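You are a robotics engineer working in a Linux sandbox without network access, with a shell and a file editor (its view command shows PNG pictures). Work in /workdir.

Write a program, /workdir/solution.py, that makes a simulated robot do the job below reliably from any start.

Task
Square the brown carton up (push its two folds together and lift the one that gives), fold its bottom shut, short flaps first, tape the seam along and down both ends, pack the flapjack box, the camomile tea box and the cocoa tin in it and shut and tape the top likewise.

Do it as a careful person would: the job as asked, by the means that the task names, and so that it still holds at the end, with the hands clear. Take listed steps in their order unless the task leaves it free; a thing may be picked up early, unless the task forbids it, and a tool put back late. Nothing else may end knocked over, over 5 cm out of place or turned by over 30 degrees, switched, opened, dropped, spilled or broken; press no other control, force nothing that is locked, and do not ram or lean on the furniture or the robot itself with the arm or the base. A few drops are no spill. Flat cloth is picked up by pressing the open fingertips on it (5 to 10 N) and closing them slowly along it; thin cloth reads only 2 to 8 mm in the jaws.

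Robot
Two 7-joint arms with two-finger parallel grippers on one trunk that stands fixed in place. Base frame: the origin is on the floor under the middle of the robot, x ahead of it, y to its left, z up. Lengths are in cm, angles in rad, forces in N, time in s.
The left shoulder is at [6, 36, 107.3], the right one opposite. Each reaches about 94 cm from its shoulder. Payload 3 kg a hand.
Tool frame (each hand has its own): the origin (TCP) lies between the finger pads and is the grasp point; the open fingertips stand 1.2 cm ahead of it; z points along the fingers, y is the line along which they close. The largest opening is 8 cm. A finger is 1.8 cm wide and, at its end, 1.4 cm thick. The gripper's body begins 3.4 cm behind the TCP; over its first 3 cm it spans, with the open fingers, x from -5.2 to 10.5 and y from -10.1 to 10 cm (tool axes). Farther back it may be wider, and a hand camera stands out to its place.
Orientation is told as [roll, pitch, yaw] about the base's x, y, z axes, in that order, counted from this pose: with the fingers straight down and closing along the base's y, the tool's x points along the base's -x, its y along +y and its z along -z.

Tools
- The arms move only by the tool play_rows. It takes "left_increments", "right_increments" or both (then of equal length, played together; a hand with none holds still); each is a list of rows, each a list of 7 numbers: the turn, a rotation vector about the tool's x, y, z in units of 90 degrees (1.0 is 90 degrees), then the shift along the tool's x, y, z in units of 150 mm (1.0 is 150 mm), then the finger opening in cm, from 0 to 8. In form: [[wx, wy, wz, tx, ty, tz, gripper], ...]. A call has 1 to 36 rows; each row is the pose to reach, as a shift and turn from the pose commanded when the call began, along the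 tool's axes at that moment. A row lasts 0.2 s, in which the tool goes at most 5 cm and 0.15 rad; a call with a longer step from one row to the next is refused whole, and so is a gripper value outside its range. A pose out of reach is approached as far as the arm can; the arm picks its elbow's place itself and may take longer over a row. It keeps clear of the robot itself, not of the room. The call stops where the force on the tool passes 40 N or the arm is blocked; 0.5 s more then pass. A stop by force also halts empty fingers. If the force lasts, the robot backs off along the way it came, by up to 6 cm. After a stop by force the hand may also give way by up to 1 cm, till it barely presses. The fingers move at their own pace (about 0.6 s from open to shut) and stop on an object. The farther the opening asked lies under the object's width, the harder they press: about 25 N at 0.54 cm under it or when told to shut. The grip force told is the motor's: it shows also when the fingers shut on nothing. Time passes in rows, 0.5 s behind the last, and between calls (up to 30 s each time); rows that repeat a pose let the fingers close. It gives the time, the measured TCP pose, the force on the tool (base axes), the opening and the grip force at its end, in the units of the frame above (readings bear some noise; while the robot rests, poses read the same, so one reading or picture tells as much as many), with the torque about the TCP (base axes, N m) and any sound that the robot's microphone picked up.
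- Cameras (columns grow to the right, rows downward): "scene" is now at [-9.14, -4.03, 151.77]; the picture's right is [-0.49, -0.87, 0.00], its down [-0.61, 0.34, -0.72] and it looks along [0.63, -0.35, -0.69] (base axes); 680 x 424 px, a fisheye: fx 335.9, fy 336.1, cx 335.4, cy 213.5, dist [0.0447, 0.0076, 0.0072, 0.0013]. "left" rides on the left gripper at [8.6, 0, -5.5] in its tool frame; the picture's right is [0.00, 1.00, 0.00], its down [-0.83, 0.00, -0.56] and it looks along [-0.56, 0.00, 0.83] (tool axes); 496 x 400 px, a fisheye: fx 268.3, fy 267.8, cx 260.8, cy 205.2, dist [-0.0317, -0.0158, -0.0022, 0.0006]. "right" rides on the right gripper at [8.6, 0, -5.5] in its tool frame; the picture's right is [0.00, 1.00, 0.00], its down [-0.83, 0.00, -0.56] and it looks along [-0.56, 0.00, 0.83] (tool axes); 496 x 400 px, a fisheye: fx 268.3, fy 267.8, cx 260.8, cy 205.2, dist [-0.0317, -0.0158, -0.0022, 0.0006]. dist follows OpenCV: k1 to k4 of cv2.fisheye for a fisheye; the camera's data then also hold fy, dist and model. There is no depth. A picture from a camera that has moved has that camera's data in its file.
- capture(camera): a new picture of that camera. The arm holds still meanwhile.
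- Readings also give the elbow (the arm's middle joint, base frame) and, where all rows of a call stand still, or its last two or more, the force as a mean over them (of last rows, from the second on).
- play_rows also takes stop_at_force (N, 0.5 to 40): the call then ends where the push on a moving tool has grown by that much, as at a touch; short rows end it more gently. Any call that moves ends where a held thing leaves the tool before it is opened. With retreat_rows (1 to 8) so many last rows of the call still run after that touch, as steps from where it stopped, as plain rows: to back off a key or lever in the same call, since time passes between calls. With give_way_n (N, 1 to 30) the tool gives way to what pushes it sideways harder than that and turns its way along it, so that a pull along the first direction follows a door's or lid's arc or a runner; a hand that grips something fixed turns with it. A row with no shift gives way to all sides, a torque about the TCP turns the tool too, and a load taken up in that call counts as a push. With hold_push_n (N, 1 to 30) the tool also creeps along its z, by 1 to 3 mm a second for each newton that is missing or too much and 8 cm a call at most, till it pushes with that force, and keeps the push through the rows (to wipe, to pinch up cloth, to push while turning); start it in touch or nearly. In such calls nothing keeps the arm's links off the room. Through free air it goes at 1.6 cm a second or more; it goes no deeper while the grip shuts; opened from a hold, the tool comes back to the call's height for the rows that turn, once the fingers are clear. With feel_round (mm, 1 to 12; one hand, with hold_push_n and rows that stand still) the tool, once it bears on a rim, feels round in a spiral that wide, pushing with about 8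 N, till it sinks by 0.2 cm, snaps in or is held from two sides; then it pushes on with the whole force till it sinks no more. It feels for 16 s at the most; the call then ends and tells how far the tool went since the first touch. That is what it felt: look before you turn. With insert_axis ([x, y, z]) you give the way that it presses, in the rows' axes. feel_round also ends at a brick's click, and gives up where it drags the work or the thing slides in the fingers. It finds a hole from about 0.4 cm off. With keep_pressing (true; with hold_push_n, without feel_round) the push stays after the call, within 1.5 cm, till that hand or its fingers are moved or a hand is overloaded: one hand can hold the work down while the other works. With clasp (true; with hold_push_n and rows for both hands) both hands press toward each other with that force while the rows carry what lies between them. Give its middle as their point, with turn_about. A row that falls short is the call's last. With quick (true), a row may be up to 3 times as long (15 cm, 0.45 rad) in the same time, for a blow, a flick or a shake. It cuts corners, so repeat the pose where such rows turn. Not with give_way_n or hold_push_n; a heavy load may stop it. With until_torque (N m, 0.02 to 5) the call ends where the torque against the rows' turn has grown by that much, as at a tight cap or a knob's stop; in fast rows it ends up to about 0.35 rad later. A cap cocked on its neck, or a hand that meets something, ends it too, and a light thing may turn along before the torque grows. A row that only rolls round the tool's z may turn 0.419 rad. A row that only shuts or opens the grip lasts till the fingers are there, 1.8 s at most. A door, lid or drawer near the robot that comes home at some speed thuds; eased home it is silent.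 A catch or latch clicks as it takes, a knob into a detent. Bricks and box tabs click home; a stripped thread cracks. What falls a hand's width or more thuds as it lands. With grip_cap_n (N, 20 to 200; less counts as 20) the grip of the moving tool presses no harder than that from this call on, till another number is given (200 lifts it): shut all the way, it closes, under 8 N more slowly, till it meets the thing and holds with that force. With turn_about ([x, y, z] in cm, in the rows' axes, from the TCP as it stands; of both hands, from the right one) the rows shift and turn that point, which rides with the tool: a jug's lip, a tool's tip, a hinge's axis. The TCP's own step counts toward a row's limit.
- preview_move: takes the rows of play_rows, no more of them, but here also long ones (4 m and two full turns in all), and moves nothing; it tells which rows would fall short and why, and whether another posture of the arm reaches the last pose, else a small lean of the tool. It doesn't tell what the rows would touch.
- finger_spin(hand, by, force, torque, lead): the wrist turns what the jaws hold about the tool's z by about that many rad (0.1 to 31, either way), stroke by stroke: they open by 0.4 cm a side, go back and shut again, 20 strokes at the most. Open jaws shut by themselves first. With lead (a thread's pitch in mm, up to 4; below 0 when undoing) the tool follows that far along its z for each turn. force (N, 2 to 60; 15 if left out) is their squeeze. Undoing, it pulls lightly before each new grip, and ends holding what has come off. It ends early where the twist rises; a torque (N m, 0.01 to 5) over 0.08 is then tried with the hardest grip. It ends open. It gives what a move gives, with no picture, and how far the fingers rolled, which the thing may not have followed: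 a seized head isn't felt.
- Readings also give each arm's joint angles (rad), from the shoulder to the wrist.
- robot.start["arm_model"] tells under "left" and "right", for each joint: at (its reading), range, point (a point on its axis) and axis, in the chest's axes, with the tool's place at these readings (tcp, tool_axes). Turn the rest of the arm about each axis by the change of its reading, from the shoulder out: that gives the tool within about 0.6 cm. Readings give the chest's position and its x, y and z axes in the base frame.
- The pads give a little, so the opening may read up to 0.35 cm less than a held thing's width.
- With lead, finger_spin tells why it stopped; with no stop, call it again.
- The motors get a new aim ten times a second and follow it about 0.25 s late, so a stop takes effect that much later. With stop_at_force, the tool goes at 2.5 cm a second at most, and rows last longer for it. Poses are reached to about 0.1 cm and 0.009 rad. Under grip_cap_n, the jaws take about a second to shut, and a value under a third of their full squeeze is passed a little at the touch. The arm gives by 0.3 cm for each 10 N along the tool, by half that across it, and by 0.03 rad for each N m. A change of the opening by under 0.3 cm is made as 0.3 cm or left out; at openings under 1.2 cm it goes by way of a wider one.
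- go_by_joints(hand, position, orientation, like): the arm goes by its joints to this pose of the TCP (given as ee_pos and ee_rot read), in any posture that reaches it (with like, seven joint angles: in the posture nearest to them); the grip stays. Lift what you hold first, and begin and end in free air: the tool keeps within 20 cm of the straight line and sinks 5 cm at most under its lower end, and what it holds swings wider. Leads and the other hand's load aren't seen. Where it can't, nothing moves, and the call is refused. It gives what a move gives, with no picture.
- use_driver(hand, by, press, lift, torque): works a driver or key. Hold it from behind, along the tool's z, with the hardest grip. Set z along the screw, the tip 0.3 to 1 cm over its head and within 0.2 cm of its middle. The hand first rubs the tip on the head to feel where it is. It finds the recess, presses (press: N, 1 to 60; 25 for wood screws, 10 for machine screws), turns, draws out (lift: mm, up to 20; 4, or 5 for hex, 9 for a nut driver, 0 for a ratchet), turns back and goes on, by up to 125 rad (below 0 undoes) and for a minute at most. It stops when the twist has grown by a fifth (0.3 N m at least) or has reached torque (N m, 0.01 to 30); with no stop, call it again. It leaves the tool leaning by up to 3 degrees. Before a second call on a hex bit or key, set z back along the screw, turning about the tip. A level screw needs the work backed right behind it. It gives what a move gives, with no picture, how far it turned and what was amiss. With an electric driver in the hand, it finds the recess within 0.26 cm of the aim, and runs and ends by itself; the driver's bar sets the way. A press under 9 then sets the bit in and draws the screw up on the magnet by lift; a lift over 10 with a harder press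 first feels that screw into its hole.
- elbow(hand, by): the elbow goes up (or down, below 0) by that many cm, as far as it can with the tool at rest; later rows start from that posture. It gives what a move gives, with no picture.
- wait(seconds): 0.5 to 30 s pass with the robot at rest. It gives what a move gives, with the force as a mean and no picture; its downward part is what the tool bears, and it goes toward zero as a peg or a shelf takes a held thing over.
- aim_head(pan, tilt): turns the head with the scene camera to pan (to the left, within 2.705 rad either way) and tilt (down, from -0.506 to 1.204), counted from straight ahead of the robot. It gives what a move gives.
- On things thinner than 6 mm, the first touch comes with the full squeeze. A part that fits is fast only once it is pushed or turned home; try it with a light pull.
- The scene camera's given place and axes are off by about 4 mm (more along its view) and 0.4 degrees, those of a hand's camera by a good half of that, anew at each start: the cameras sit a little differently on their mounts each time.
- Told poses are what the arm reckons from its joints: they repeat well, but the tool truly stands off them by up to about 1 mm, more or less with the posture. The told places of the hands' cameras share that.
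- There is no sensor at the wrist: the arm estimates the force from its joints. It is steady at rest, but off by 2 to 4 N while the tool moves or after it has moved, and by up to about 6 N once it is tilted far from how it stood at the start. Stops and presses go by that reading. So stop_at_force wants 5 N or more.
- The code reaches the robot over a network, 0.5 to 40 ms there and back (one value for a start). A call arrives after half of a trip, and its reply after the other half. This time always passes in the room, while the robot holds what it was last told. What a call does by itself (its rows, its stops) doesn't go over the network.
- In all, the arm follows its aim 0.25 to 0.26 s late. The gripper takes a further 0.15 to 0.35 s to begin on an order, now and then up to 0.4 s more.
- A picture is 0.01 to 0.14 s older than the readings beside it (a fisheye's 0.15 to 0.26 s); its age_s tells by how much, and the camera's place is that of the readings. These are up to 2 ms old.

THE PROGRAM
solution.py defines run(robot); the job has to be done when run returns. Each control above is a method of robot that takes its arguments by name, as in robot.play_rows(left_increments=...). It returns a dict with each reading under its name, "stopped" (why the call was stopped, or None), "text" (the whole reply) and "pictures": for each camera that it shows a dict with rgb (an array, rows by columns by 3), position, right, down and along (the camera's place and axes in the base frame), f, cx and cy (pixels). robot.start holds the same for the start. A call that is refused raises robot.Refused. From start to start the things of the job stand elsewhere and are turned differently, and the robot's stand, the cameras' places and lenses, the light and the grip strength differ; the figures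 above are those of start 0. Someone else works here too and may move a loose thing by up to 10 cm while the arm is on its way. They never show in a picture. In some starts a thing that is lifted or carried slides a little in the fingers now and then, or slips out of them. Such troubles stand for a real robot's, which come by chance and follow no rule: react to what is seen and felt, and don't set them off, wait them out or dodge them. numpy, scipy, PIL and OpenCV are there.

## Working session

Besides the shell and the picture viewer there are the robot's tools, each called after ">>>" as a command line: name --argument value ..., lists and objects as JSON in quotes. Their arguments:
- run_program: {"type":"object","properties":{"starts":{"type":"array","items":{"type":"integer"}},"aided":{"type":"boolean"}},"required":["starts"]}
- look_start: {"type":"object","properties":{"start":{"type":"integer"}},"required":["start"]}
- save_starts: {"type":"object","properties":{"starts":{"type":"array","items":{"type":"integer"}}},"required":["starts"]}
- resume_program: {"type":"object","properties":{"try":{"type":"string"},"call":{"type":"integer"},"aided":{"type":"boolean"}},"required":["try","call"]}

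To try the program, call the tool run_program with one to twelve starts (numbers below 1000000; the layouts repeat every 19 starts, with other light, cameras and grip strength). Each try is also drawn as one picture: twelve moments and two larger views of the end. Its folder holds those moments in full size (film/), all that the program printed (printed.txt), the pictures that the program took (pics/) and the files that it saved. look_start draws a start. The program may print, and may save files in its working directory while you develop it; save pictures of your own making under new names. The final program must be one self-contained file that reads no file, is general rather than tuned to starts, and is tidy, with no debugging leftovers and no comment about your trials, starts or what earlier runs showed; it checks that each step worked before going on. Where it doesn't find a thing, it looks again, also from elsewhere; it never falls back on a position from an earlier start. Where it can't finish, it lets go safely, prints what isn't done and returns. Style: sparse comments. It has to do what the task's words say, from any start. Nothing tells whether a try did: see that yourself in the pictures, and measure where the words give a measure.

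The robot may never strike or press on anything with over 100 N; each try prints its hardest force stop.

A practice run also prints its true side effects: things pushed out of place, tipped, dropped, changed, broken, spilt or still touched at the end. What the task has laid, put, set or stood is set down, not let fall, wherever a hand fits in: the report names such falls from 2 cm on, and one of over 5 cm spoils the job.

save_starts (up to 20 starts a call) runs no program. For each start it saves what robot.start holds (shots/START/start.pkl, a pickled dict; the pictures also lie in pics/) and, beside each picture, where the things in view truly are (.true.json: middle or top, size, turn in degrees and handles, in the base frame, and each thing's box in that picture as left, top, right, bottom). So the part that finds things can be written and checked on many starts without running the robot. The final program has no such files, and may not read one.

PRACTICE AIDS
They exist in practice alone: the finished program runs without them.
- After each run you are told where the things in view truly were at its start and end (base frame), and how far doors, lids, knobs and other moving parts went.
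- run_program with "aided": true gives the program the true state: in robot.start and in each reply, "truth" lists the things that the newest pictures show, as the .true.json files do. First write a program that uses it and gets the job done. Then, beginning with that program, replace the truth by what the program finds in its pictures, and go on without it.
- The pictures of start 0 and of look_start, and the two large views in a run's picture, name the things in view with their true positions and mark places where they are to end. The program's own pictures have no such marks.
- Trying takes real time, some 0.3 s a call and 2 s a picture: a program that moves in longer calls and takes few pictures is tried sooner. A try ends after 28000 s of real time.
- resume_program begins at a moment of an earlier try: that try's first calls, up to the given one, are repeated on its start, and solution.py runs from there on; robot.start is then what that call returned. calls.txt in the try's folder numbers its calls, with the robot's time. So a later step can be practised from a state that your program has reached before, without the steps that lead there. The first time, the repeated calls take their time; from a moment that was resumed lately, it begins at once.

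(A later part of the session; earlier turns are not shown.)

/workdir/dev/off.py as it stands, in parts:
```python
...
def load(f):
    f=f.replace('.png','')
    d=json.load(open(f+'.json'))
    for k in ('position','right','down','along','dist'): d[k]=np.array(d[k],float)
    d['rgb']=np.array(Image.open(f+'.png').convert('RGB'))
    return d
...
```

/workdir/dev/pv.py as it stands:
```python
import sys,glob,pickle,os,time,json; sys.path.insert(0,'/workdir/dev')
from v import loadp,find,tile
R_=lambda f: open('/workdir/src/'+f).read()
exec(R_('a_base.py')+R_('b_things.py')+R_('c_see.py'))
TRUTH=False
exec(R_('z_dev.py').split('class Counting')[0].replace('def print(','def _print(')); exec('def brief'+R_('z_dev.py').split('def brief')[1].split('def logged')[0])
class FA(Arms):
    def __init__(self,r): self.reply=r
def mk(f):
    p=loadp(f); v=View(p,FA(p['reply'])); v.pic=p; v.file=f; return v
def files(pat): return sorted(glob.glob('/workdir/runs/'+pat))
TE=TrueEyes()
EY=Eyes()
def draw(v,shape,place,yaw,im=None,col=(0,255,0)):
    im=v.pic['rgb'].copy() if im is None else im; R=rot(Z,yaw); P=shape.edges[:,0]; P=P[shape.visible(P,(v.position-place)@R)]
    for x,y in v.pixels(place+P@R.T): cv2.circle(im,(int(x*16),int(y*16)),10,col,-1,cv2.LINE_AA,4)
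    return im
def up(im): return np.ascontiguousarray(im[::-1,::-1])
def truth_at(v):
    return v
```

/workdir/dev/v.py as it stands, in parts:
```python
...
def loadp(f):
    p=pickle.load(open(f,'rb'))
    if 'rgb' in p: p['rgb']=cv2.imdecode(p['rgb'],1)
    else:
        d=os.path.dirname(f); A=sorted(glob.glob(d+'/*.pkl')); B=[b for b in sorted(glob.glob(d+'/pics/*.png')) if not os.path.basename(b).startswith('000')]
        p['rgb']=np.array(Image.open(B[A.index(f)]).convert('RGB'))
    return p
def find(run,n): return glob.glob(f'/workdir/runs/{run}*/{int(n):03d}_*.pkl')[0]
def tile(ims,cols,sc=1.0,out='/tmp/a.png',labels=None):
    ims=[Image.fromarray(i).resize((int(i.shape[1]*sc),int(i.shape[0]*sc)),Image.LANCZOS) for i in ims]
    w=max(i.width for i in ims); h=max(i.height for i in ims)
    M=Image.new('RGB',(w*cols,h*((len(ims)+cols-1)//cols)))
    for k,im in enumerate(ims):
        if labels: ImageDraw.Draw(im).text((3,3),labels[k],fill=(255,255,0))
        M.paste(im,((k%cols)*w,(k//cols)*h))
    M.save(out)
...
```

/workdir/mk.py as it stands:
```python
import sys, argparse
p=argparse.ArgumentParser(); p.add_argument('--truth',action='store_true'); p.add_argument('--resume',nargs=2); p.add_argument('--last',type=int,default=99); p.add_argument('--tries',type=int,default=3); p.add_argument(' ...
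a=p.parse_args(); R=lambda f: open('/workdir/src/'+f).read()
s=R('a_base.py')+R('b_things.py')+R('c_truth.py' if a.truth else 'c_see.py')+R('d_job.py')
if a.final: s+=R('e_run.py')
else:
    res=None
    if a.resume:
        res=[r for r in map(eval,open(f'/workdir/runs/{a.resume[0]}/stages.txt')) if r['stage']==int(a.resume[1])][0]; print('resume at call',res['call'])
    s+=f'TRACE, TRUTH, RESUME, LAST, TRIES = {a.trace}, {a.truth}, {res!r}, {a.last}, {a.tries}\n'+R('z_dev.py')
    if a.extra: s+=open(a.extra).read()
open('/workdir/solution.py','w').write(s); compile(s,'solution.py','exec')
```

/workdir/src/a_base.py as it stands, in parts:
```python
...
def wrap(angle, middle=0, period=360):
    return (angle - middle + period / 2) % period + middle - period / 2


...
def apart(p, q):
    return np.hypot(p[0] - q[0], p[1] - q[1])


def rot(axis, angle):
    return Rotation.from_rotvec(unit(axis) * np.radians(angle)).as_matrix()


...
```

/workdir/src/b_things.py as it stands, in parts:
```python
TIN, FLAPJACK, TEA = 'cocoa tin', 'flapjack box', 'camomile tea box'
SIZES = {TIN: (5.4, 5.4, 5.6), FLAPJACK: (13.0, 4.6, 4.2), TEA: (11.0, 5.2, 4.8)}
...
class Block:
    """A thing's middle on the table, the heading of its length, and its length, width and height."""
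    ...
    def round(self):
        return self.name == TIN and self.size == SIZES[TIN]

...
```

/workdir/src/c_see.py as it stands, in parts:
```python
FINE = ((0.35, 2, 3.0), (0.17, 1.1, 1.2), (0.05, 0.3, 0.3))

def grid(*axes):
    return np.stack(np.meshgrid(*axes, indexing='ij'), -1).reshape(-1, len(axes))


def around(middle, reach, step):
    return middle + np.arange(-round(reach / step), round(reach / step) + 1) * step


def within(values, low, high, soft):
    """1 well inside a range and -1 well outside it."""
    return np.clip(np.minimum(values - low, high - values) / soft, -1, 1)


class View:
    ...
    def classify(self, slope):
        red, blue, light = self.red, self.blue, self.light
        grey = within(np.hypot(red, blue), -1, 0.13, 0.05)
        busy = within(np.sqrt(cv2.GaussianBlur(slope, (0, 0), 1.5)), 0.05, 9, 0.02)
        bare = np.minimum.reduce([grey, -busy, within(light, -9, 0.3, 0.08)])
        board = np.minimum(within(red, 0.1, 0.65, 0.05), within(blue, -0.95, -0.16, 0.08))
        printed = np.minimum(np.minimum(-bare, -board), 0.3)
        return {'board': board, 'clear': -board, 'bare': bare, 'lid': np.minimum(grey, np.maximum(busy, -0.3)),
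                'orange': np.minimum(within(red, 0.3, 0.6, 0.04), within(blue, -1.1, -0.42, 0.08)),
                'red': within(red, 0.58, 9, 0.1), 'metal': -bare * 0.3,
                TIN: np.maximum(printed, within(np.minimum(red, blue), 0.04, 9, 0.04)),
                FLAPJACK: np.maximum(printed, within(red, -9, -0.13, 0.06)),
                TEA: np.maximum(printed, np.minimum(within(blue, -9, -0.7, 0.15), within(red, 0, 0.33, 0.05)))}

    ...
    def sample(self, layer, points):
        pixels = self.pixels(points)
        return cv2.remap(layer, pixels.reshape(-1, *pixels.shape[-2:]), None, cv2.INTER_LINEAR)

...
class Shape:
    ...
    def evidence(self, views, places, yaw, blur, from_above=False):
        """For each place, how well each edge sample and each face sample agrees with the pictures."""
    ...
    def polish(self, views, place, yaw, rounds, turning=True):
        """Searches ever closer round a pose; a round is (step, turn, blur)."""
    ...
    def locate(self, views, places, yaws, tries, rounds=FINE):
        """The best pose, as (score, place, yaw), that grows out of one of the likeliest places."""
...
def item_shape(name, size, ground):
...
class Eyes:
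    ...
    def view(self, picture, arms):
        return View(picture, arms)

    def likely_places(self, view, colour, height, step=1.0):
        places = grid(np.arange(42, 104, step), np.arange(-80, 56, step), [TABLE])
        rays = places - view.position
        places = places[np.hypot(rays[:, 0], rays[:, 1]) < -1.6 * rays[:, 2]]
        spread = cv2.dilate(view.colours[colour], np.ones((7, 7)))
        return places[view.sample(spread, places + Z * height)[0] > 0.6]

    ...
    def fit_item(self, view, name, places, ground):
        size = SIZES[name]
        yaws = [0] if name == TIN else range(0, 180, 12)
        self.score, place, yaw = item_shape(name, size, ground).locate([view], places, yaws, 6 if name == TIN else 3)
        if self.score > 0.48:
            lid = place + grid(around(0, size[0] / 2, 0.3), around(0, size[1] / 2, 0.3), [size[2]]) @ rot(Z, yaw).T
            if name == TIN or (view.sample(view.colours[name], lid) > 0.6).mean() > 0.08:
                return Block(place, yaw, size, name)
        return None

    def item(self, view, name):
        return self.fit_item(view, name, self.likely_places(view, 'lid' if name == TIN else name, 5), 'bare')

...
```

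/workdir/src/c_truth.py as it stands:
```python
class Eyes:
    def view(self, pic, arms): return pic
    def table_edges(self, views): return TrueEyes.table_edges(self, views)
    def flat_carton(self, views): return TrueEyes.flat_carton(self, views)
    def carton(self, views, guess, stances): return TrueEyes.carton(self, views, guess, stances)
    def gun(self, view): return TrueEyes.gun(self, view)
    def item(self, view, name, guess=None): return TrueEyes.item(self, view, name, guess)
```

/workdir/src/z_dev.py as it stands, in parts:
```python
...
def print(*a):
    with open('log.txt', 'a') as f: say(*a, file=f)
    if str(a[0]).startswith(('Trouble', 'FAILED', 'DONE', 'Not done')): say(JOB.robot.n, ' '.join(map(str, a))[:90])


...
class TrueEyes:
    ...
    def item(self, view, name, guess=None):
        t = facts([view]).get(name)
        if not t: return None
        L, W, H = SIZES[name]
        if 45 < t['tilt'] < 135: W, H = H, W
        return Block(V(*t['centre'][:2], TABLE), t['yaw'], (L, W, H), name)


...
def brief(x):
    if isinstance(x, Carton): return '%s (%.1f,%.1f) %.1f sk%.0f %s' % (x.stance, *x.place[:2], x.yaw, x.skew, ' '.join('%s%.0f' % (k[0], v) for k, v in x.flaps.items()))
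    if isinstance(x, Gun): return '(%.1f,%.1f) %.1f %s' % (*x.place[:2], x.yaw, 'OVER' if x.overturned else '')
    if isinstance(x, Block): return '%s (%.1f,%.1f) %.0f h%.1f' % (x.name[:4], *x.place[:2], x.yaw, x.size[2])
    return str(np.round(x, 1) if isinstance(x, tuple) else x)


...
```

```bash
cd /workdir && sed -n 1,26p runs/063_start12/log.txt | cut -c1-120; grep -l "true flap (66.4,19.0)" runs/063*/log.txt; ls runs/063_start12/*.pkl | head -12 | xargs -n1 basename | tr '\n' ' '; python dev/v.py 3 0.85 063_start12:4 8 11 14 17 063_start9:9
```

```text
== 0 look round 0
  5 table_edges 0.00 [52.2 39.6]  | true [52.2 39.6] 
  5 flat_carton 1.33 lying (70.0,-23.9) -64.6 sk2   | true lying (70.3,-23.4) -65.0 sk2  
  5 gun 0.92 (74.5,-57.5) -1.7   | true None 
  5 item 0.25 None  | true coco (60.0,7.1) 84 h5.6 
  8 item 0.36 None  | true coco (60.0,7.1) 84 h5.6 
  11 item 0.66 coco (60.0,5.7) 0 h5.6  | true coco (60.0,7.1) 84 h5.6 
  11 item 0.69 flap (78.8,17.4) 78 h4.2  | true flap (79.1,17.5) 79 h4.2 
  11 item 0.45 None  | true camo (83.0,-2.9) 4 h4.8 
  14 item 0.46 None  | true camo (83.0,-2.9) 4 h4.8 
  17 item 0.48 None  | true camo (83.0,-2.9) 4 h4.8 
  20 item 0.62 camo (82.5,-2.4) 184 h4.8  | true camo (83.0,-2.9) 4 h4.8 
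== 1 clear the table 20
  24 item 0.58 flap (79.1,17.6) 79 h4.2  | true flap (79.1,17.5) 79 h4.2 
    grip left 4.6 18.0
  34 item 0.91 coco (60.0,7.1) 0 h5.6  | true coco (60.0,7.1) 84 h5.6 
    grip left 5.38 17.2
  44 item 1.00 camo (83.0,-2.9) 4 h4.8  | true camo (83.0,-2.9) 4 h4.8 
    grip left 5.08 17.9
== 2 square the carton up 51
  54 flat_carton 1.31 lying (70.0,-23.5) -64.9 sk2   | true lying (70.3,-23.4) -65.0 sk2  
  61 flat_carton 1.29 lying (62.3,-12.4) -58.0 sk2   | true lying (62.4,-12.0) -58.0 sk2  
  68 flat_carton 1.29 lying (66.2,-10.1) -93.5 sk2   | true lying (66.4,-9.8) -93.0 sk2  
  93 carton 1.10 lying (67.8,-8.4) -87.1 sk85   | true lying (67.9,-8.6) -87.0 sk86  4s
    grip right 0.32 28.6
  106 carton 1.18 bottom up (66.2,-9.7) -90.0 sk83 r0 l-2 f54 n9  | true bottom up (66.2,-9.9) -90.0 sk85 r0 l-2 n0 f51 
runs/063_start9/log.txt
004_left.pkl 005_right.pkl 008_left.pkl 011_right.pkl 014_left.pkl 017_right.pkl 020_left.pkl 024_left.pkl 034_left.pkl 044_left.pkl 054_right.pkl 061_right.pkl 
```

View /tmp/a.png

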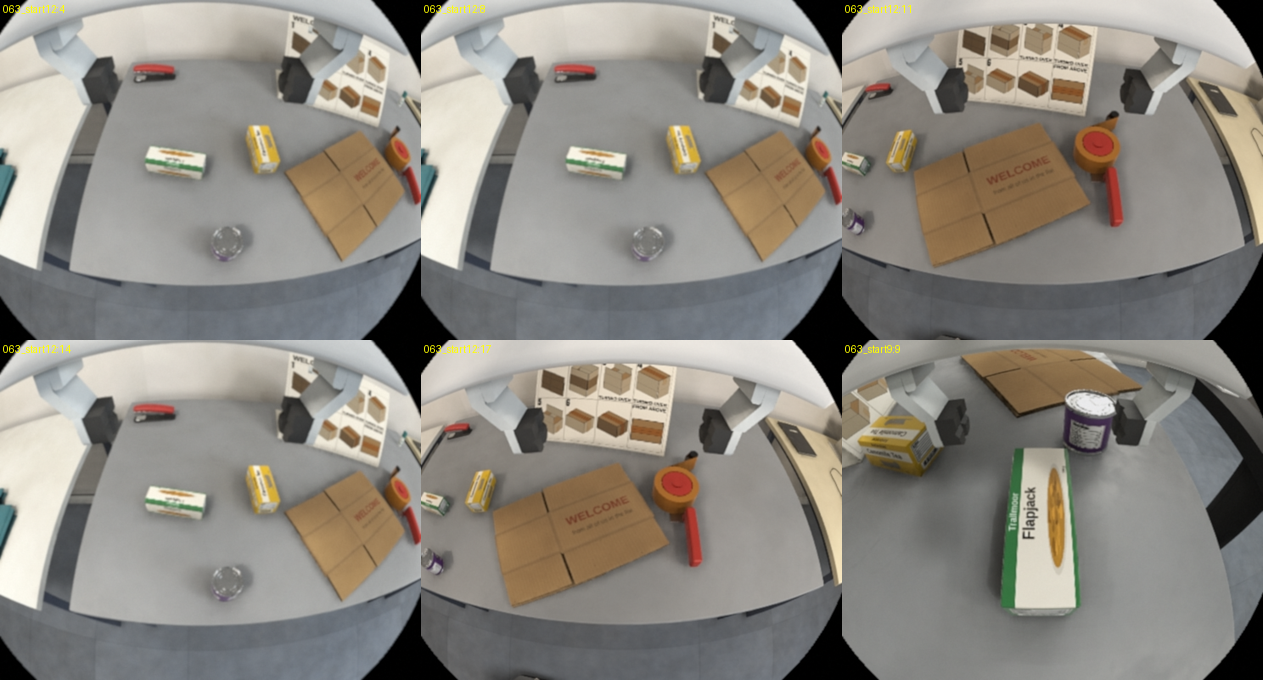

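```bash
cd /workdir && cat dev/t_items.py; cat > /tmp/s.py <<'E'
exec(open('/workdir/dev/pv.py').read())
rows=[]
for f in files('06[23]*/*_left.pkl'):
    p=loadp(f)
    if p['stage'] not in ('look round','clear the table'): continue
    v=mk(f)
    for name in SIZES:
        t=TE.item(v,name)
        if not t: continue
        r=t.place-v.position
        if np.hypot(r[0],r[1])>-1.3*r[2]: continue
        sh=item_shape(name,SIZES[name],'bare'); sc,pl,yaw=sh.polish([v],t.place,t.yaw,FINE[1:],name!=TIN)
        e,c=sh.evidence([v],pl[None],yaw,0.3)
        lid=pl+grid(around(0,t.size[0]/2-.3,.3),around(0,t.size[1]/2-.3,.3),[t.size[2]])@rot(Z,yaw).T
        R,B,L=[v.sample(x,lid)[0] for x in (v.red,v.blue,v.light)]
        m={TEA:B<np.percentile(B,25),FLAPJACK:R<np.percentile(R,12),TIN:R<9}[name]; w=L>np.percentile(L,65)
        rows.append((name,sc,f[14:],e.mean(),c.mean(),np.median(R[m]),np.median(B[m]),np.median(L[m]),np.median(L[w]),np.median(R[w]),np.median(B[w]),v.sample(v.seen,lid).mean()))
for name in SIZES:
    rr=sorted([r for r in rows if r[0]==name],key=lambda r:r[1]); print(name,len(rr))
    for r in rr[:7]+rr[-2:]: print('  %.2f %s e%.2f c%.2f | r%.2f b%.2f l%.2f | w l%.2f r%.2f b%.2f seen %.2f'%r[1:])
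    print('  range',np.percentile([r[5:11] for r in rr if r[-1]>.9],[0,50,100],axis=0).round(2).tolist())
E
python /tmp/s.py
```

```text
exec(open('/workdir/dev/pv.py').read())
for f in [f for pat in sys.argv[1:] for f in files(pat+'/*_left.pkl')]:
    p=pickle.load(open(f,'rb'))
    if p['stage'] not in ('look round','clear the table','pack the three things'): continue
    if p['stage']=='pack the three things' and p['reply']['left_ee_pos'][2]>95: continue
    v=mk(f); out=[]; t0=time.time()
    for n in SIZES:
        b=EY.item(v,n); t=TE.item(v,n)
        out.append('%s %.2f '%(n[:4],EY.score)+('none' if not b else 'NOTRUE' if not t else 'd%.1f %5.2f,%5.2f %4.0f'%(np.linalg.norm(t.place-v.position)/10,*(b.place-t.place)[:2],0 if n==TIN else wrap(b.yaw-t.yaw,0,180))))
    print(f[14:-9],' | '.join(out),'%.1fs'%(time.time()-t0))
cocoa tin 34
  0.00 062_start2/019_left.pkl e0.00 c0.00 | r0.00 b0.00 l0.00 | w lnan rnan bnan seen 0.00
  0.00 063_start9/025_left.pkl e0.00 c0.00 | r0.00 b0.00 l0.00 | w lnan rnan bnan seen 0.00
  0.08 063_start7/019_left.pkl e0.06 c0.01 | r0.00 b0.00 l0.00 | w lnan rnan bnan seen 0.00
  0.34 063_start12/014_left.pkl e0.04 c0.30 | r0.00 b-0.01 l-0.21 | w l-0.08 r-0.00 b0.00 seen 1.00
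  0.35 063_start12/004_left.pkl e0.04 c0.31 | r0.00 b-0.01 l-0.21 | w l-0.08 r0.00 b0.00 seen 1.00
  0.36 063_start12/008_left.pkl e0.06 c0.30 | r0.00 b-0.01 l-0.19 | w l-0.06 r0.00 b0.00 seen 1.00
  0.51 063_start9/012_left.pkl e0.13 c0.38 | r0.01 b-0.02 l-0.13 | w l-0.05 r0.01 b-0.01 seen 1.00
  1.00 063_start4/009_left.pkl e0.34 c0.66 | r0.02 b-0.03 l-0.05 | w l0.12 r0.02 b-0.03 seen 1.00
  1.09 063_start8/009_left.pkl e0.45 c0.64 | r0.02 b-0.03 l-0.15 | w l-0.05 r0.01 b-0.03 seen 1.00
  range [[-0.01, -0.03, -0.26, -0.13, -0.02, -0.03], [0.01, -0.02, -0.12, -0.01, 0.01, -0.01], [0.03, 0.03, 0.5, 0.6, 0.03, 0.04]]
flapjack box 33
  0.07 063_start9/035_left.pkl e0.04 c0.03 | r-0.01 b0.02 l-2.80 | w lnan rnan bnan seen 0.00
  0.16 063_start4/009_left.pkl e0.11 c0.05 | r-0.04 b-0.10 l-2.48 | w lnan rnan bnan seen 0.01
  0.54 063_start11/009_left.pkl e0.23 c0.31 | r-0.52 b-0.40 l-0.47 | w l0.27 r0.03 b-0.05 seen 0.96
  0.55 063_start11/021_left.pkl e0.38 c0.17 | r-0.37 b-0.33 l-0.17 | w l0.45 r0.03 b-0.06 seen 0.60
  0.57 063_start12/024_left.pkl e0.42 c0.16 | r-0.50 b-0.40 l-0.15 | w l0.45 r0.03 b-0.05 seen 1.00
  0.59 063_start3/009_left.pkl e0.25 c0.35 | r-0.58 b-0.45 l-0.27 | w l0.42 r0.03 b-0.05 seen 1.00
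  0.59 063_start11/031_left.pkl e0.35 c0.24 | r-0.59 b-0.45 l-0.06 | w l0.61 r0.02 b-0.05 seen 1.00
  0.90 063_start12/020_left.pkl e0.55 c0.36 | r-0.40 b-0.34 l-0.16 | w l0.43 r0.02 b-0.05 seen 1.00
  0.91 063_start8/020_left.pkl e0.57 c0.34 | r-0.60 b-0.45 l-0.17 | w l0.49 r0.02 b-0.06 seen 1.00
  range [[-0.63, -0.49, -0.47, 0.27, 0.01, -0.06], [-0.48, -0.39, -0.13, 0.49, 0.02, -0.05], [-0.33, -0.29, 0.08, 0.61, 0.04, -0.03]]
camomile tea box 31
  0.03 063_start10/019_left.pkl e-0.00 c0.03 | rnan bnan lnan | w lnan rnan bnan seen 0.00
  0.45 063_start12/004_left.pkl e0.34 c0.11 | r0.18 b-0.94 l0.15 | w l0.31 r0.07 b-0.19 seen 1.00
  0.45 063_start12/008_left.pkl e0.35 c0.11 | r0.19 b-0.92 l0.15 | w l0.31 r0.07 b-0.20 seen 1.00
  0.46 063_start4/004_left.pkl e0.25 c0.21 | r0.19 b-1.04 l0.21 | w l0.35 r0.07 b-0.19 seen 1.00
  0.46 063_start12/014_left.pkl e0.35 c0.11 | r0.19 b-0.94 l0.15 | w l0.31 r0.07 b-0.19 seen 1.00
  0.60 063_start9/004_left.pkl e0.47 c0.13 | r0.19 b-1.01 l0.16 | w l0.30 r0.07 b-0.20 seen 1.00
  0.60 063_start9/012_left.pkl e0.46 c0.14 | r0.19 b-1.02 l0.17 | w l0.30 r0.07 b-0.20 seen 1.00
  1.11 063_start8/040_left.pkl e0.62 c0.50 | r0.19 b-1.10 l0.19 | w l0.38 r0.03 b-0.10 seen 1.00
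  1.21 063_start12/044_left.pkl e0.68 c0.53 | r0.20 b-1.42 l0.18 | w l0.28 r0.06 b-0.19 seen 1.00
  range [[0.18, -1.53, 0.04, 0.19, 0.03, -0.28], [0.19, -1.14, 0.19, 0.36, 0.06, -0.2], [0.21, -0.92, 0.4, 0.53, 0.08, -0.09]]
numpy/_core/fromnumeric.py:3860: RuntimeWarning: Mean of empty slice.
  return _methods._mean(a, axis=axis, dtype=dtype,
numpy/_core/_methods.py:144: RuntimeWarning: invalid value encountered in divide
  ret = ret.dtype.type(ret / rcount)
```

```bash
cd /workdir && cat > /tmp/s.py <<'E'
exec(open('/workdir/dev/pv.py').read())
v=mk(find('063_start9',9)); name=FLAPJACK; t=TE.item(v,name); sh=item_shape(name,SIZES[name],'bare')
print(brief(t), sh.polish([v],t.place,t.yaw,FINE[1:]))
pl=EY.likely_places(v,name,5); print(len(pl), np.ptp(pl,axis=0), min(apart(p,t.place) for p in pl))
sc,p,y=sh.locate([v],pl,range(0,180,12),3); print(sc,p,y)
im=draw(v,sh,p,y); im=draw(v,sh,t.place,t.yaw,im,(255,0,0))
g=lambda a: np.repeat(((a+1)*127).astype('u1')[...,None],3,2)
tile([up(im),up(g(v.colours[name])),up(g(v.colours['bare']))],3,0.85)
E
python /tmp/s.py
```

```text
flap (66.4,19.0) -92 h4.2 (np.float32(0.7086695), array([66.5, 19. , 74. ]), np.float64(-92.3))
14 [ 4. 11.  0.] 1.5999999999999943
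0.45884508 [66.7 19.  74. ] 91.0
```

View /tmp/a.png

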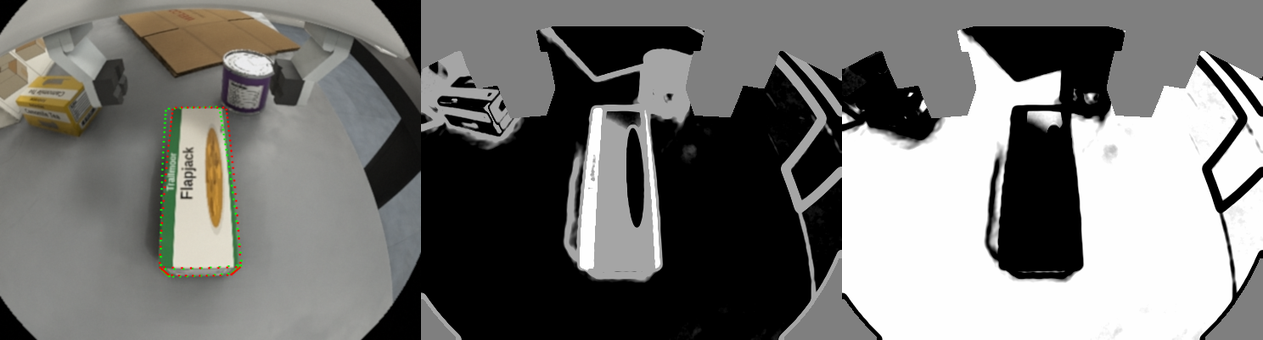

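```bash
cd /workdir && python - <<'E'
p='src/c_see.py'; s=open(p).read()
s=s.replace("FINE = ((0.35, 2, 3.0), (0.17, 1.1, 1.2), (0.05, 0.3, 0.3))","FINE = ((0.35, 2, 3.0), (0.17, 1.1, 1.2), (0.12, 0.9, 0.3), (0.04, 0.25, 0.3))")
s=s.replace("""        printed = np.minimum(np.minimum(-bare, -board), 0.3)
""","""        yellow = np.minimum(within(blue, -9, -0.3, 0.15), within(red / np.maximum(-blue, 0.1), 0.02, 0.36, 0.08))
        printed = np.clip(np.minimum(-bare, np.maximum(-board, yellow)), -1, 0.3)
""")
s=s.replace("TEA: np.maximum(printed, np.minimum(within(blue, -9, -0.7, 0.15), within(red, 0, 0.33, 0.05)))}","TEA: np.maximum(printed, np.minimum(yellow, within(red, 0, 0.33, 0.05)))}")
open(p,'w').write(s)
E
cat > dev/t_items.py <<'E'
exec(open('/workdir/dev/pv.py').read())
from multiprocessing import Pool
def one(f):
    v=mk(f); out=[]
    for n in SIZES:
        b=EY.item(v,n); t=TE.item(v,n)
        seen=v.sample(v.seen,t.place+grid([-2,0,2],[-2,0,2],[3])).mean() if t else 0
        out.append((n,f[14:-9],EY.score,bool(b),seen,apart(b.place,t.place) if b and t else -1,abs(wrap(b.yaw-t.yaw,0,180)) if b and t and n!=TIN else 0,brief(b)))
    return out
F=[f for pat in sys.argv[1:] for f in files(pat+'/*_left.pkl')]
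def keep(f):
    p=pickle.load(open(f,'rb')); return p['stage'] in ('look round','clear the table') or p['stage']=='pack the three things' and p['reply']['left_ee_pos'][2]<95
rows=sum(Pool(2).map(one,list(filter(keep,F))),[])
for n in SIZES:
    R=[r for r in rows if r[0]==n]; ok=[r for r in R if r[3] and 0<=r[5]<1 and r[6]<5]
    print(n,len(R),'good',len(ok),'scores',np.percentile([r[2] for r in ok],[0,10,50]).round(2),'max err %.2f %.1f'%(max(r[5] for r in ok),max(r[6] for r in ok)))
    for r in R:
        if r not in ok and (r[3] or r[4]>0.8 or r[2]>0.42): print('   %s %.2f found=%d seen %.1f err %.1f %.0f %s'%r[1:])
E
time python dev/t_items.py '06[23]*' '058*' 2>&1 | grep -v Warn
```

```text
cocoa tin 94 good 67 scores [0.5 0.6 0.8] max err 0.74 0.0
   063_start10/009 0.25 found=0 seen 1.0 err -1.0 0 None
   063_start11/021 0.30 found=0 seen 1.0 err -1.0 0 None
   063_start12/004 0.25 found=0 seen 1.0 err -1.0 0 None
   063_start12/008 0.35 found=0 seen 1.0 err -1.0 0 None
   063_start12/014 0.26 found=0 seen 1.0 err -1.0 0 None
   063_start12/024 0.50 found=1 seen 0.3 err 1.1 0 coco (58.9,6.8) 0 h5.6
   058_start5/007 0.99 found=1 seen 1.0 err 1.2 0 coco (56.6,9.6) 0 h5.6
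flapjack box 94 good 66 scores [0.6 0.6 0.8] max err 0.77 3.0
   062_start2/009 0.52 found=1 seen 1.0 err 1.9 1 flap (70.5,-2.2) 17 h4.2
   063_start7/009 0.44 found=0 seen 0.9 err -1.0 0 None
   058_start2/031 0.58 found=1 seen 1.0 err 1.5 0 flap (70.8,-2.6) 16 h4.2
   058_start4/010 0.64 found=0 seen 1.0 err -1.0 0 None
   058_start4/027 0.60 found=0 seen 1.0 err -1.0 0 None
   058_start5/007 0.63 found=0 seen 0.7 err -1.0 0 None
   058_start5/025 0.42 found=0 seen 1.0 err -1.0 0 None
camomile tea box 94 good 78 scores [0.6 0.8 1. ] max err 0.71 2.0
   062_start2/029 0.02 found=0 seen 1.0 err -1.0 0 None
   063_start8/020 0.46 found=0 seen 0.2 err -1.0 0 None
   058_start5/210 0.49 found=1 seen 0.2 err 7.3 88 camo (68.9,37.1) -1 h4.8
   058_start6/033 0.63 found=1 seen 1.0 err 2.6 16 camo (89.4,15.5) 73 h4.8
real	0m19.674s
user	0m37.835s
sys	0m0.868s
```

```bash
cd /workdir && python dev/v.py 3 0.8 058_start4:10 27 062_start2:9 29 063_start10:9 063_start11:21
```

```text
(no output)
```

View /tmp/a.png

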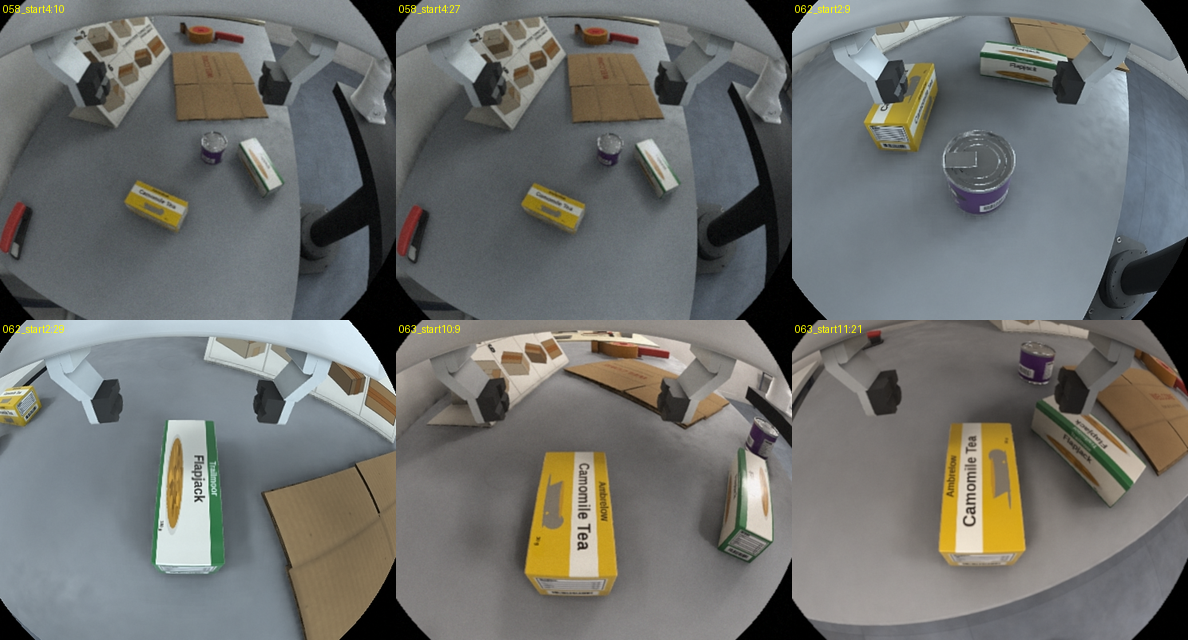

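```bash
cd /workdir && python - <<'E'
p='src/c_see.py'; s=open(p).read()
old=s[s.index("        if self.score > 0.48:"):s.index("    def item(self, view, name):")]
new='''        if self.score < 0.45:
            return None
        lid = place + grid(around(0, size[0] / 2, 0.3), around(0, size[1] / 2, 0.3), [size[2]]) @ rot(Z, yaw).T
        coloured = name == TIN or (view.sample(view.colours[name], lid) > 0.4).mean() > 0.06
        return Block(place, yaw, size, name) if coloured and view.sample(view.seen, lid).mean() > 0.6 else None

'''
s=s.replace(old,new); open(p,'w').write(s)
E
python dev/t_items.py '06[23]*' '058*' 2>&1 | grep "found=1\|good"; python mk.py --tries 3
```

```text
cocoa tin 94 good 66 scores [0.5 0.6 0.8] max err 0.74 0.0
   058_start5/007 0.99 found=1 seen 1.0 err 1.2 0 coco (56.6,9.6) 0 h5.6
flapjack box 94 good 69 scores [0.6 0.6 0.8] max err 0.77 3.0
   062_start2/009 0.52 found=1 seen 1.0 err 1.9 1 flap (70.5,-2.2) 17 h4.2
   058_start2/031 0.58 found=1 seen 1.0 err 1.5 0 flap (70.8,-2.6) 16 h4.2
camomile tea box 94 good 76 scores [0.6 0.8 1. ] max err 0.71 2.0
   058_start5/210 0.49 found=1 seen 0.2 err 7.3 88 camo (68.9,37.1) -1 h4.8
   058_start6/033 0.63 found=1 seen 1.0 err 2.6 16 camo (89.4,15.5) 73 h4.8
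```

>>> run_program --starts '[13,14,15,1]' --aided true

```text
start 13: the program ran to its end; ended at 932 s after 424 calls; force stops 0; side effects: none; picture: runs/064_start13/film.png
truly, at the start (base frame, cm): brown carton middle [69.9, -29.0, 74.2], turned -114.0 degrees; flapjack box middle [72.1, 4.7, 76.1], turned 23.0 degrees; brown carton inside top [65.4, -27.0, 81.8], turned -114.0 degrees; camomile tea box middle [86.3, -1.0, 76.4], turned 114.0 degrees; cocoa tin middle [59.4, -2.5, 76.8], turned 23.0 degrees; brown carton back bottom flap middle [55.3, -38.9, 75.1], turned to 0.0 degrees (shut 90.0, open 0.0); brown carton front bottom flap middle [61.3, -25.2, 74.2], turned to 0.0 degrees (shut 90.0, open 0.0); brown carton left bottom flap middle [63.1, -22.2, 74.8], turned to 0.0 degrees (shut 90.0, open 0.0); brown carton back wall middle [63.9, -42.7, 75.1], turned to 178.0 degrees (shut 90.0, open 0.0); brown carton left wall middle [71.3, -25.8, 74.8], turned to 2.0 degrees (shut 90.0, open 0.0); brown carton back top flap middle [72.5, -46.5, 75.1], turned to 0.0 degrees (shut 90.0, open 0.0)
truly, at the end (base frame, cm): brown carton middle [59.0, -10.3, 79.7], turned 152.0 degrees; brown carton right top flap middle [55.8, 0.2, 84.9], turned to 89.9 degrees (shut 90.0, open 0.0); brown carton back top flap middle [63.8, 0.2, 85.3], turned to 90.2 degrees (shut 90.0, open 0.0); brown carton back wall middle [65.6, 3.6, 79.7], turned to 92.5 degrees (shut 90.0, open 0.0); brown carton right wall middle [52.4, 1.8, 79.7], turned to 87.5 degrees (shut 90.0, open 0.0); brown carton front top flap middle [60.8, -6.9, 85.3], turned to 90.2 degrees (shut 90.0, open 0.0); brown carton left top flap middle [68.8, -6.9,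 84.9], turned to 89.9 degrees (shut 90.0, open 0.0)
truly, parts that move: brown carton back bottom flap turns from 90 (shut) to 0 (open) degrees: 0 at the start, -3.6 to 90.3 on the way, 90.1 at the end; brown carton front bottom flap turns from 90 (shut) to 0 (open) degrees: 0 at the start, -1.4 to 90.3 on the way, 90 at the end; brown carton left bottom flap turns from 90 (shut) to 0 (open) degrees: 0 at the start, 0 to 110.9 on the way, 89.7 at the end; brown carton back wall turns from 90 (shut) to 0 (open) degrees: 178 at the start, 89.2 to 178 on the way, 92.5 at the end; brown carton left wall turns from 90 (shut) to 0 (open) degrees: 2 at the start, 2 to 90.8 on the way, 87.5 at the end; brown carton back top flap turns from 90 (shut) to 0 (open) degrees: 0 at the start, -113.3 to 90.3 on the way, 90.2 at the end; brown carton front top flap turns from 90 (shut) to 0 (open) degrees: 0 at the start, -114.6 to 90.3 on the way, 90.2 at the end; brown carton left top flap turns from 90 (shut) to 0 (open) degrees: 0 at the start, 0 to 111.5 on the way, 89.9 at the end
277 Trouble: stopped in row 12 (left hand): the arm was blocked (forearm on something outside)
424 DONE 424

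start 14: the program ran to its end; ended at 908 s after 407 calls; force stops 0; side effects: none; picture: runs/064_start14/film.png
truly, at the start (base frame, cm): brown carton middle [58.9, -23.8, 74.2], turned -91.0 degrees; flapjack box middle [71.9, 21.9, 76.1], turned 86.0 degrees; brown carton inside top [54.0, -23.7, 81.8], turned -91.0 degrees; camomile tea box middle [74.1, 4.0, 76.4], turned -5.0 degrees; cocoa tin middle [60.5, -6.9, 76.8], turned -68.0 degrees; brown carton back bottom flap middle [49.2, -38.6, 75.1], turned to 0.0 degrees (shut 90.0, open 0.0); brown carton back wall middle [58.6, -38.8, 75.1], turned to 178.0 degrees (shut 90.0, open 0.0); brown carton front bottom flap middle [49.5, -23.6, 74.2], turned to 0.0 degrees (shut 90.0, open 0.0); brown carton left bottom flap middle [50.0, -20.1, 74.8], turned to 0.0 degrees (shut 90.0, open 0.0); brown carton left wall middle [59.0, -20.3, 74.8], turned to 2.0 degrees (shut 90.0, open 0.0); brown carton back top flap middle [68.0, -39.0, 75.1], turned to 0.0 degrees (shut 90.0, open 0.0); brown carton front top flap middle [68.3, -24.0, 74.2], turned to 0.0 degrees (shut 90.0, open 0.0); brown carton left top flap middle [68.0, -20.5, 74.8], turned to 0.0 degrees (shut 90.0, open 0.0)
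truly, at the end (base frame, cm): brown carton middle [58.8, -9.8, 79.7], turned 145.0 degrees; brown carton right top flap middle [57.0, 1.0, 84.9], turned to 89.9 degrees (shut 90.0, open 0.0); brown carton back top flap middle [64.9, 0.0, 85.3], turned to 90.2 degrees (shut 90.0, open 0.0); brown carton right wall middle [53.8, 3.0, 79.7], turned to 87.5 degrees (shut 90.0, open 0.0); brown carton back wall middle [67.1, 3.2, 79.7], turned to 92.5 degrees (shut 90.0, open 0.0); brown carton front top flap middle [61.0, -6.7, 85.3], turned to 90.2 degrees (shut 90.0, open 0.0); brown carton left top flap middle [68.9, -7.7, 84.9], turned to 89.9 degrees (shut 90.0, open 0.0)
truly, parts that move: brown carton back bottom flap turns from 90 (shut) to 0 (open) degrees: 0 at the start, -3.6 to 90.3 on the way, 90 at the end; brown carton back wall turns from 90 (shut) to 0 (open) degrees: 178 at the start, 89.7 to 178 on the way, 92.5 at the end; brown carton front bottom flap turns from 90 (shut) to 0 (open) degrees: 0 at the start, -1.4 to 90.3 on the way, 90 at the end; brown carton left bottom flap turns from 90 (shut) to 0 (open) degrees: 0 at the start, 0 to 113 on the way, 89.7 at the end; brown carton left wall turns from 90 (shut) to 0 (open) degrees: 2 at the start, 2 to 90.3 on the way, 87.5 at the end; brown carton back top flap turns from 90 (shut) to 0 (open) degrees: 0 at the start, -113.4 to 90.3 on the way, 90.2 at the end; brown carton front top flap turns from 90 (shut) to 0 (open) degrees: 0 at the start, -115.7 to 90.3 on the way, 90.2 at the end; brown carton left top flap turns from 90 (shut) to 0 (open) degrees: 0 at the start, 0 to 110.9 on the way, 89.9 at the end
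260 Trouble: stopped in row 13 (left hand): the arm was blocked (forearm on something outside)
407 DONE 407

start 15: the program ran to its end; ended at 914 s after 415 calls; force stops 0; side effects: none; picture: runs/064_start15/film.png
truly, at the start (base frame, cm): brown carton middle [66.1, -29.8, 74.2], turned -98.0 degrees; flapjack box middle [69.5, -5.8, 76.1], turned 68.0 degrees; brown carton inside top [61.2, -29.1, 81.8], turned -98.0 degrees; camomile tea box middle [83.6, 8.1, 76.4], turned 13.0 degrees; cocoa tin middle [71.1, 6.5, 76.8], turned -6.0 degrees; brown carton front bottom flap middle [56.8, -28.5, 74.2], turned to 0.0 degrees (shut 90.0, open 0.0); brown carton left bottom flap middle [57.7, -25.1, 74.8], turned to 0.0 degrees (shut 90.0, open 0.0); brown carton back bottom flap middle [54.7, -43.3, 75.1], turned to 0.0 degrees (shut 90.0, open 0.0); brown carton left wall middle [66.6, -26.3, 74.8], turned to 2.0 degrees (shut 90.0, open 0.0); brown carton back wall middle [64.0, -44.6, 75.1], turned to 178.0 degrees (shut 90.0, open 0.0); brown carton left top flap middle [75.5, -27.6, 74.8], turned to 0.0 degrees (shut 90.0, open 0.0); brown carton front top flap middle [75.4, -31.1, 74.2], turned to 0.0 degrees (shut 90.0, open 0.0); brown carton back top flap middle [73.3, -46.0, 75.1], turned to 0.0 degrees (shut 90.0, open 0.0)
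truly, at the end (base frame, cm): brown carton middle [58.1, -9.2, 79.7], turned 147.0 degrees; brown carton right top flap middle [56.0, 1.6, 84.9], turned to 89.9 degrees (shut 90.0, open 0.0); brown carton back top flap middle [63.9, 0.8, 85.3], turned to 90.2 degrees (shut 90.0, open 0.0); brown carton right wall middle [52.7, 3.5, 79.7], turned to 87.4 degrees (shut 90.0, open 0.0); brown carton back wall middle [66.0, 4.0, 79.7], turned to 92.6 degrees (shut 90.0, open 0.0); brown carton front top flap middle [60.2, -6.0, 85.3], turned to 90.2 degrees (shut 90.0, open 0.0); brown carton left top flap middle [68.1, -6.8, 84.9], turned to 89.9 degrees (shut 90.0, open 0.0)
truly, parts that move: brown carton front bottom flap turns from 90 (shut) to 0 (open) degrees: 0 at the start, -1.5 to 90.3 on the way, 90.1 at the end; brown carton left bottom flap turns from 90 (shut) to 0 (open) degrees: 0 at the start, 0 to 111.6 on the way, 89.7 at the end; brown carton back bottom flap turns from 90 (shut) to 0 (open) degrees: 0 at the start, -4.1 to 90.3 on the way, 90.1 at the end; brown carton left wall turns from 90 (shut) to 0 (open) degrees: 2 at the start, 2 to 91.1 on the way, 87.4 at the end; brown carton back wall turns from 90 (shut) to 0 (open) degrees: 178 at the start, 88.9 to 178 on the way, 92.6 at the end; brown carton left top flap turns from 90 (shut) to 0 (open) degrees: 0 at the start, -0.1 to 115.2 on the way, 89.9 at the end; brown carton front top flap turns from 90 (shut) to 0 (open) degrees: 0 at the start, -114 to 90.3 on the way, 90.2 at the end; brown carton back top flap turns from 90 (shut) to 0 (open) degrees: 0 at the start, -113.6 to 90.3 on the way, 90.2 at the end
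268 Trouble: stopped in row 14 (left hand): the arm was blocked (forearm on something outside)
415 DONE 415

start 1: the program ran to its end; ended at 925 s after 406 calls; force stops 0; side effects: none; picture: runs/064_start1/film.png
truly, at the start (base frame, cm): brown carton middle [66.6, -15.1, 74.2], turned -87.0 degrees; flapjack box middle [71.8, 6.3, 76.1], turned 152.0 degrees; brown carton inside top [61.7, -15.3, 81.8], turned -87.0 degrees; camomile tea box middle [86.4, 13.5, 76.4], turned -152.0 degrees; cocoa tin middle [60.6, 16.3, 76.8], turned 78.0 degrees; brown carton back bottom flap middle [58.1, -30.5, 75.1], turned to 0.0 degrees (shut 90.0, open 0.0); brown carton back wall middle [67.5, -30.0, 75.1], turned to 178.0 degrees (shut 90.0, open 0.0); brown carton front bottom flap middle [57.3, -15.6, 74.2], turned to 0.0 degrees (shut 90.0, open 0.0); brown carton back top flap middle [76.8, -29.5, 75.1], turned to 0.0 degrees (shut 90.0, open 0.0); brown carton left bottom flap middle [57.5, -12.0, 74.8], turned to 0.0 degrees (shut 90.0, open 0.0); brown carton left wall middle [66.4, -11.5, 74.8], turned to 2.0 degrees (shut 90.0, open 0.0); brown carton front top flap middle [76.0, -14.5, 74.2], turned to 0.0 degrees (shut 90.0, open 0.0); brown carton left top flap middle [75.4, -11.0, 74.8], turned to 0.0 degrees (shut 90.0, open 0.0); red tape gun middle [81.9, -57.9, 76.9], turned 28.0 degrees
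truly, at the end (base frame, cm): brown carton middle [57.8, -10.1, 79.7], turned 151.0 degrees; brown carton right top flap middle [54.9, 0.5, 84.9], turned to 89.9 degrees (shut 90.0, open 0.0); brown carton back top flap middle [62.9, 0.3, 85.3], turned to 90.2 degrees (shut 90.0, open 0.0); brown carton back wall middle [64.7, 3.6, 79.7], turned to 92.4 degrees (shut 90.0, open 0.0); brown carton right wall middle [51.5, 2.2, 79.7], turned to 87.6 degrees (shut 90.0, open 0.0); brown carton front top flap middle [59.7, -6.8, 85.3], turned to 90.2 degrees (shut 90.0, open 0.0); brown carton left top flap middle [67.6, -6.9, 84.9], turned to 89.9 degrees (shut 90.0, open 0.0); red tape gun middle [81.8, -58.3, 76.9], turned 28.0 degrees
truly, parts that move: brown carton back bottom flap turns from 90 (shut) to 0 (open) degrees: 0 at the start, -3.6 to 90.3 on the way, 90 at the end; brown carton back wall turns from 90 (shut) to 0 (open) degrees: 178 at the start, 89.2 to 178 on the way, 92.4 at the end; brown carton front bottom flap turns from 90 (shut) to 0 (open) degrees: 0 at the start, -1.4 to 90.3 on the way, 90 at the end; brown carton back top flap turns from 90 (shut) to 0 (open) degrees: 0 at the start, -111.8 to 90.3 on the way, 90.2 at the end; brown carton left bottom flap turns from 90 (shut) to 0 (open) degrees: 0 at the start, 0 to 109.9 on the way, 89.7 at the end; brown carton left wall turns from 90 (shut) to 0 (open) degrees: 2 at the start, 2 to 90.8 on the way, 87.6 at the end; brown carton front top flap turns from 90 (shut) to 0 (open) degrees: 0 at the start, -114.4 to 90.3 on the way, 90.2 at the end; brown carton left top flap turns from 90 (shut) to 0 (open) degrees: 0 at the start, -0.7 to 113.8 on the way, 89.9 at the end
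261 Trouble: stopped in row 11 (left hand): the arm was blocked (forearm on something outside)
406 DONE 406
```

```bash
cd /workdir
for s in 14 1; do grep -B5 -A7 "STOP" runs/064_start$s/log.txt | cut -c1-175; echo; done; grep -h "packed\|untaped\|SHORT" runs/064*/log.txt | cut -c1-60 | awk '{printf "%s %s %s; ", $2,$3,$4}'; echo; grep -h "S$" runs/064*/log.txt | cut -c1-70; grep -n "rolled(a\|rolled(35, 3)\|goal.at(91), rolled" solution.py
```

```text
    grip left 5.36 19.5
  245 packed 0.60 coco (56.1,1.1) 0 h5.6  
  249 carton 1.13 upright (61.3,-2.8) -27.4 sk89 r-58 l-54 f4 n4  | true upright (61.6,-3.0) -28.0 sk88 r-58 l-57 n0 f-0 
  253 item 0.90 flap (75.0,32.9) 90 h4.2  | true flap (75.1,32.8) 90 h4.2 
    grip left 4.59 19.4
  STOP 259 stopped in row 13 (left hand): the arm was blocked (forearm on something outside); the commanded pose is now t
  at 259 ['pack:1395', 'put_in:1381', 'set_down:873', 'touch:201', 'move:195', 'play:177'] [ 0.5  0.6 -2.1] [-1.2 -1.6  0.2] 4.59 7.97 [62.5 -2.3 78.8] [ 56.  -41.9 108.1]
Trouble: stopped in row 13 (left hand): the arm was blocked (forearm on something outside); the commanded pose is now the measured one
  STOP 261 stopped in row 4 (left hand): the arm was blocked (forearm on something outside); the commanded pose is now th
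  266 packed 0.96 flap (62.0,-4.2) 63 h4.2  
  270 carton 1.15 upright (61.5,-3.0) -27.6 sk88 r-57 l-54 f4 n0  | true upright (61.6,-3.1) -28.0 sk88 r-58 l-57 n1 f-0 3s
  274 item 0.77 camo (66.2,32.9) 97 h4.8  | true camo (66.4,32.8) -83 h4.8 
    grip left 5.06 18.7
  285 packed 1.09 camo (61.3,-3.0) 62 h4.8  
== 8 raise the top flaps 285
  289 carton 1.15 upright (61.5,-3.0) -27.9 sk88 r-57 l-54 f4 n0  | true upright (61.6,-3.1) -28.0 sk88 r-58 l-57 n1 f-0 5s

    grip left 5.36 22.1
  246 packed 0.67 coco (56.6,0.9) 0 h5.6  
  250 carton 1.18 upright (62.3,-3.5) -27.6 sk89 r-58 l-54 f0 n-2  | true upright (62.2,-3.3) -29.0 sk87 r-58 l-56 n-0 f-1 
  254 item 0.81 flap (74.9,33.0) 90 h4.2  | true flap (75.0,33.1) 90 h4.2 
    grip left 4.6 22.3
  STOP 260 stopped in row 11 (left hand): the arm was blocked (forearm on something outside); the commanded pose is now t
  at 260 ['pack:1395', 'put_in:1381', 'set_down:873', 'touch:201', 'move:195', 'play:177'] [-0.5 -0.8 -2.5] [-0.2  2.8 -1.1] 4.6 7.98 [63.5 -2.8 79.1] [ 56.  -42.  108.1]
Trouble: stopped in row 11 (left hand): the arm was blocked (forearm on something outside); the commanded pose is now the measured one
  STOP 262 stopped in row 3 (left hand): the arm was blocked (forearm on something outside); the commanded pose is now th
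  267 packed 0.94 flap (62.5,-4.6) 62 h4.2  
  271 carton 1.15 upright (62.4,-3.8) -28.7 sk88 r-56 l-54 f2 n6  | true upright (62.2,-3.6) -30.0 sk87 r-57 l-56 n1 f-1 4s
  275 item 0.91 camo (66.5,32.7) 101 h4.8  | true camo (66.6,32.8) 100 h4.8 
    grip left 5.05 21.4
  286 packed 1.36 camo (62.3,-3.9) 61 h4.8  
== 8 raise the top flaps 286
  290 carton 1.08 upright (62.4,-3.6) -30.0 sk86 r-56 l-51 f0 n-2  | true upright (62.2,-3.6) -30.0 sk87 r-57 l-56 n1 f-1 4s

untaped 1.10 0; packed 0.67 coco; packed 0.94 flap; packed 1.36 camo; untaped 1.07 0; untaped 1.06 0; packed 0.65 coco; packed 0.87 flap; packed 1.37 camo; untaped 1.06 0; untaped 1.19 0; packed 0.60 coco; packed 0.96 flap; packed 1.09 camo; untaped 1.18 0; untaped 1.15 0; packed 0.71 coco; packed 1.06 flap; packed 1.38 camo; untaped 1.16 0; 
    -11.8,-4.8,38 d-0.01,0.17 F-2,-3 T0.51 w2.32 L14 S
    -12.2,-4.8,82 d-0.29,-0.11 F-8,-1 T0.69 w2.32 L16 rrS
    -11.8,-4.8,38 d-0.25,0.02 F-6,-4 T0.93 w2.23 L16 S
    -11.9,-4.8,38 d-0.12,0.07 F-5,-4 T0.93 w2.25 L15 S
    -11.3,-4.8,38 d-0.36,-0.01 F-1,-6 T0.87 w2.19 L14 S
    -11.6,-4.8,38 d-0.69,-0.15 F-2,-5 T0.99 w2.19 L15 S
    -11.7,-4.8,38 d-0.29,0.01 F-6,-7 T0.69 w2.19 L16 S
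    -12.3,-4.8,38 d-0.27,0.09 F-5,-7 T0.63 w2.24 L16 S
1371:            def rolled(angle, lift=0.0):
1375:            A.move('left', goal.at(91), rolled(0, 1.5), step=1.5)
1376:            A.move('left', *[rolled(a, 0.8) for a in (12, 24, 35)], rolled(35), step=0.6, turn=0.08)
1378:            A.move('left', rolled(35, 3), rolled(18, 3.5), rolled(0, 4), step=1, turn=0.1)
```

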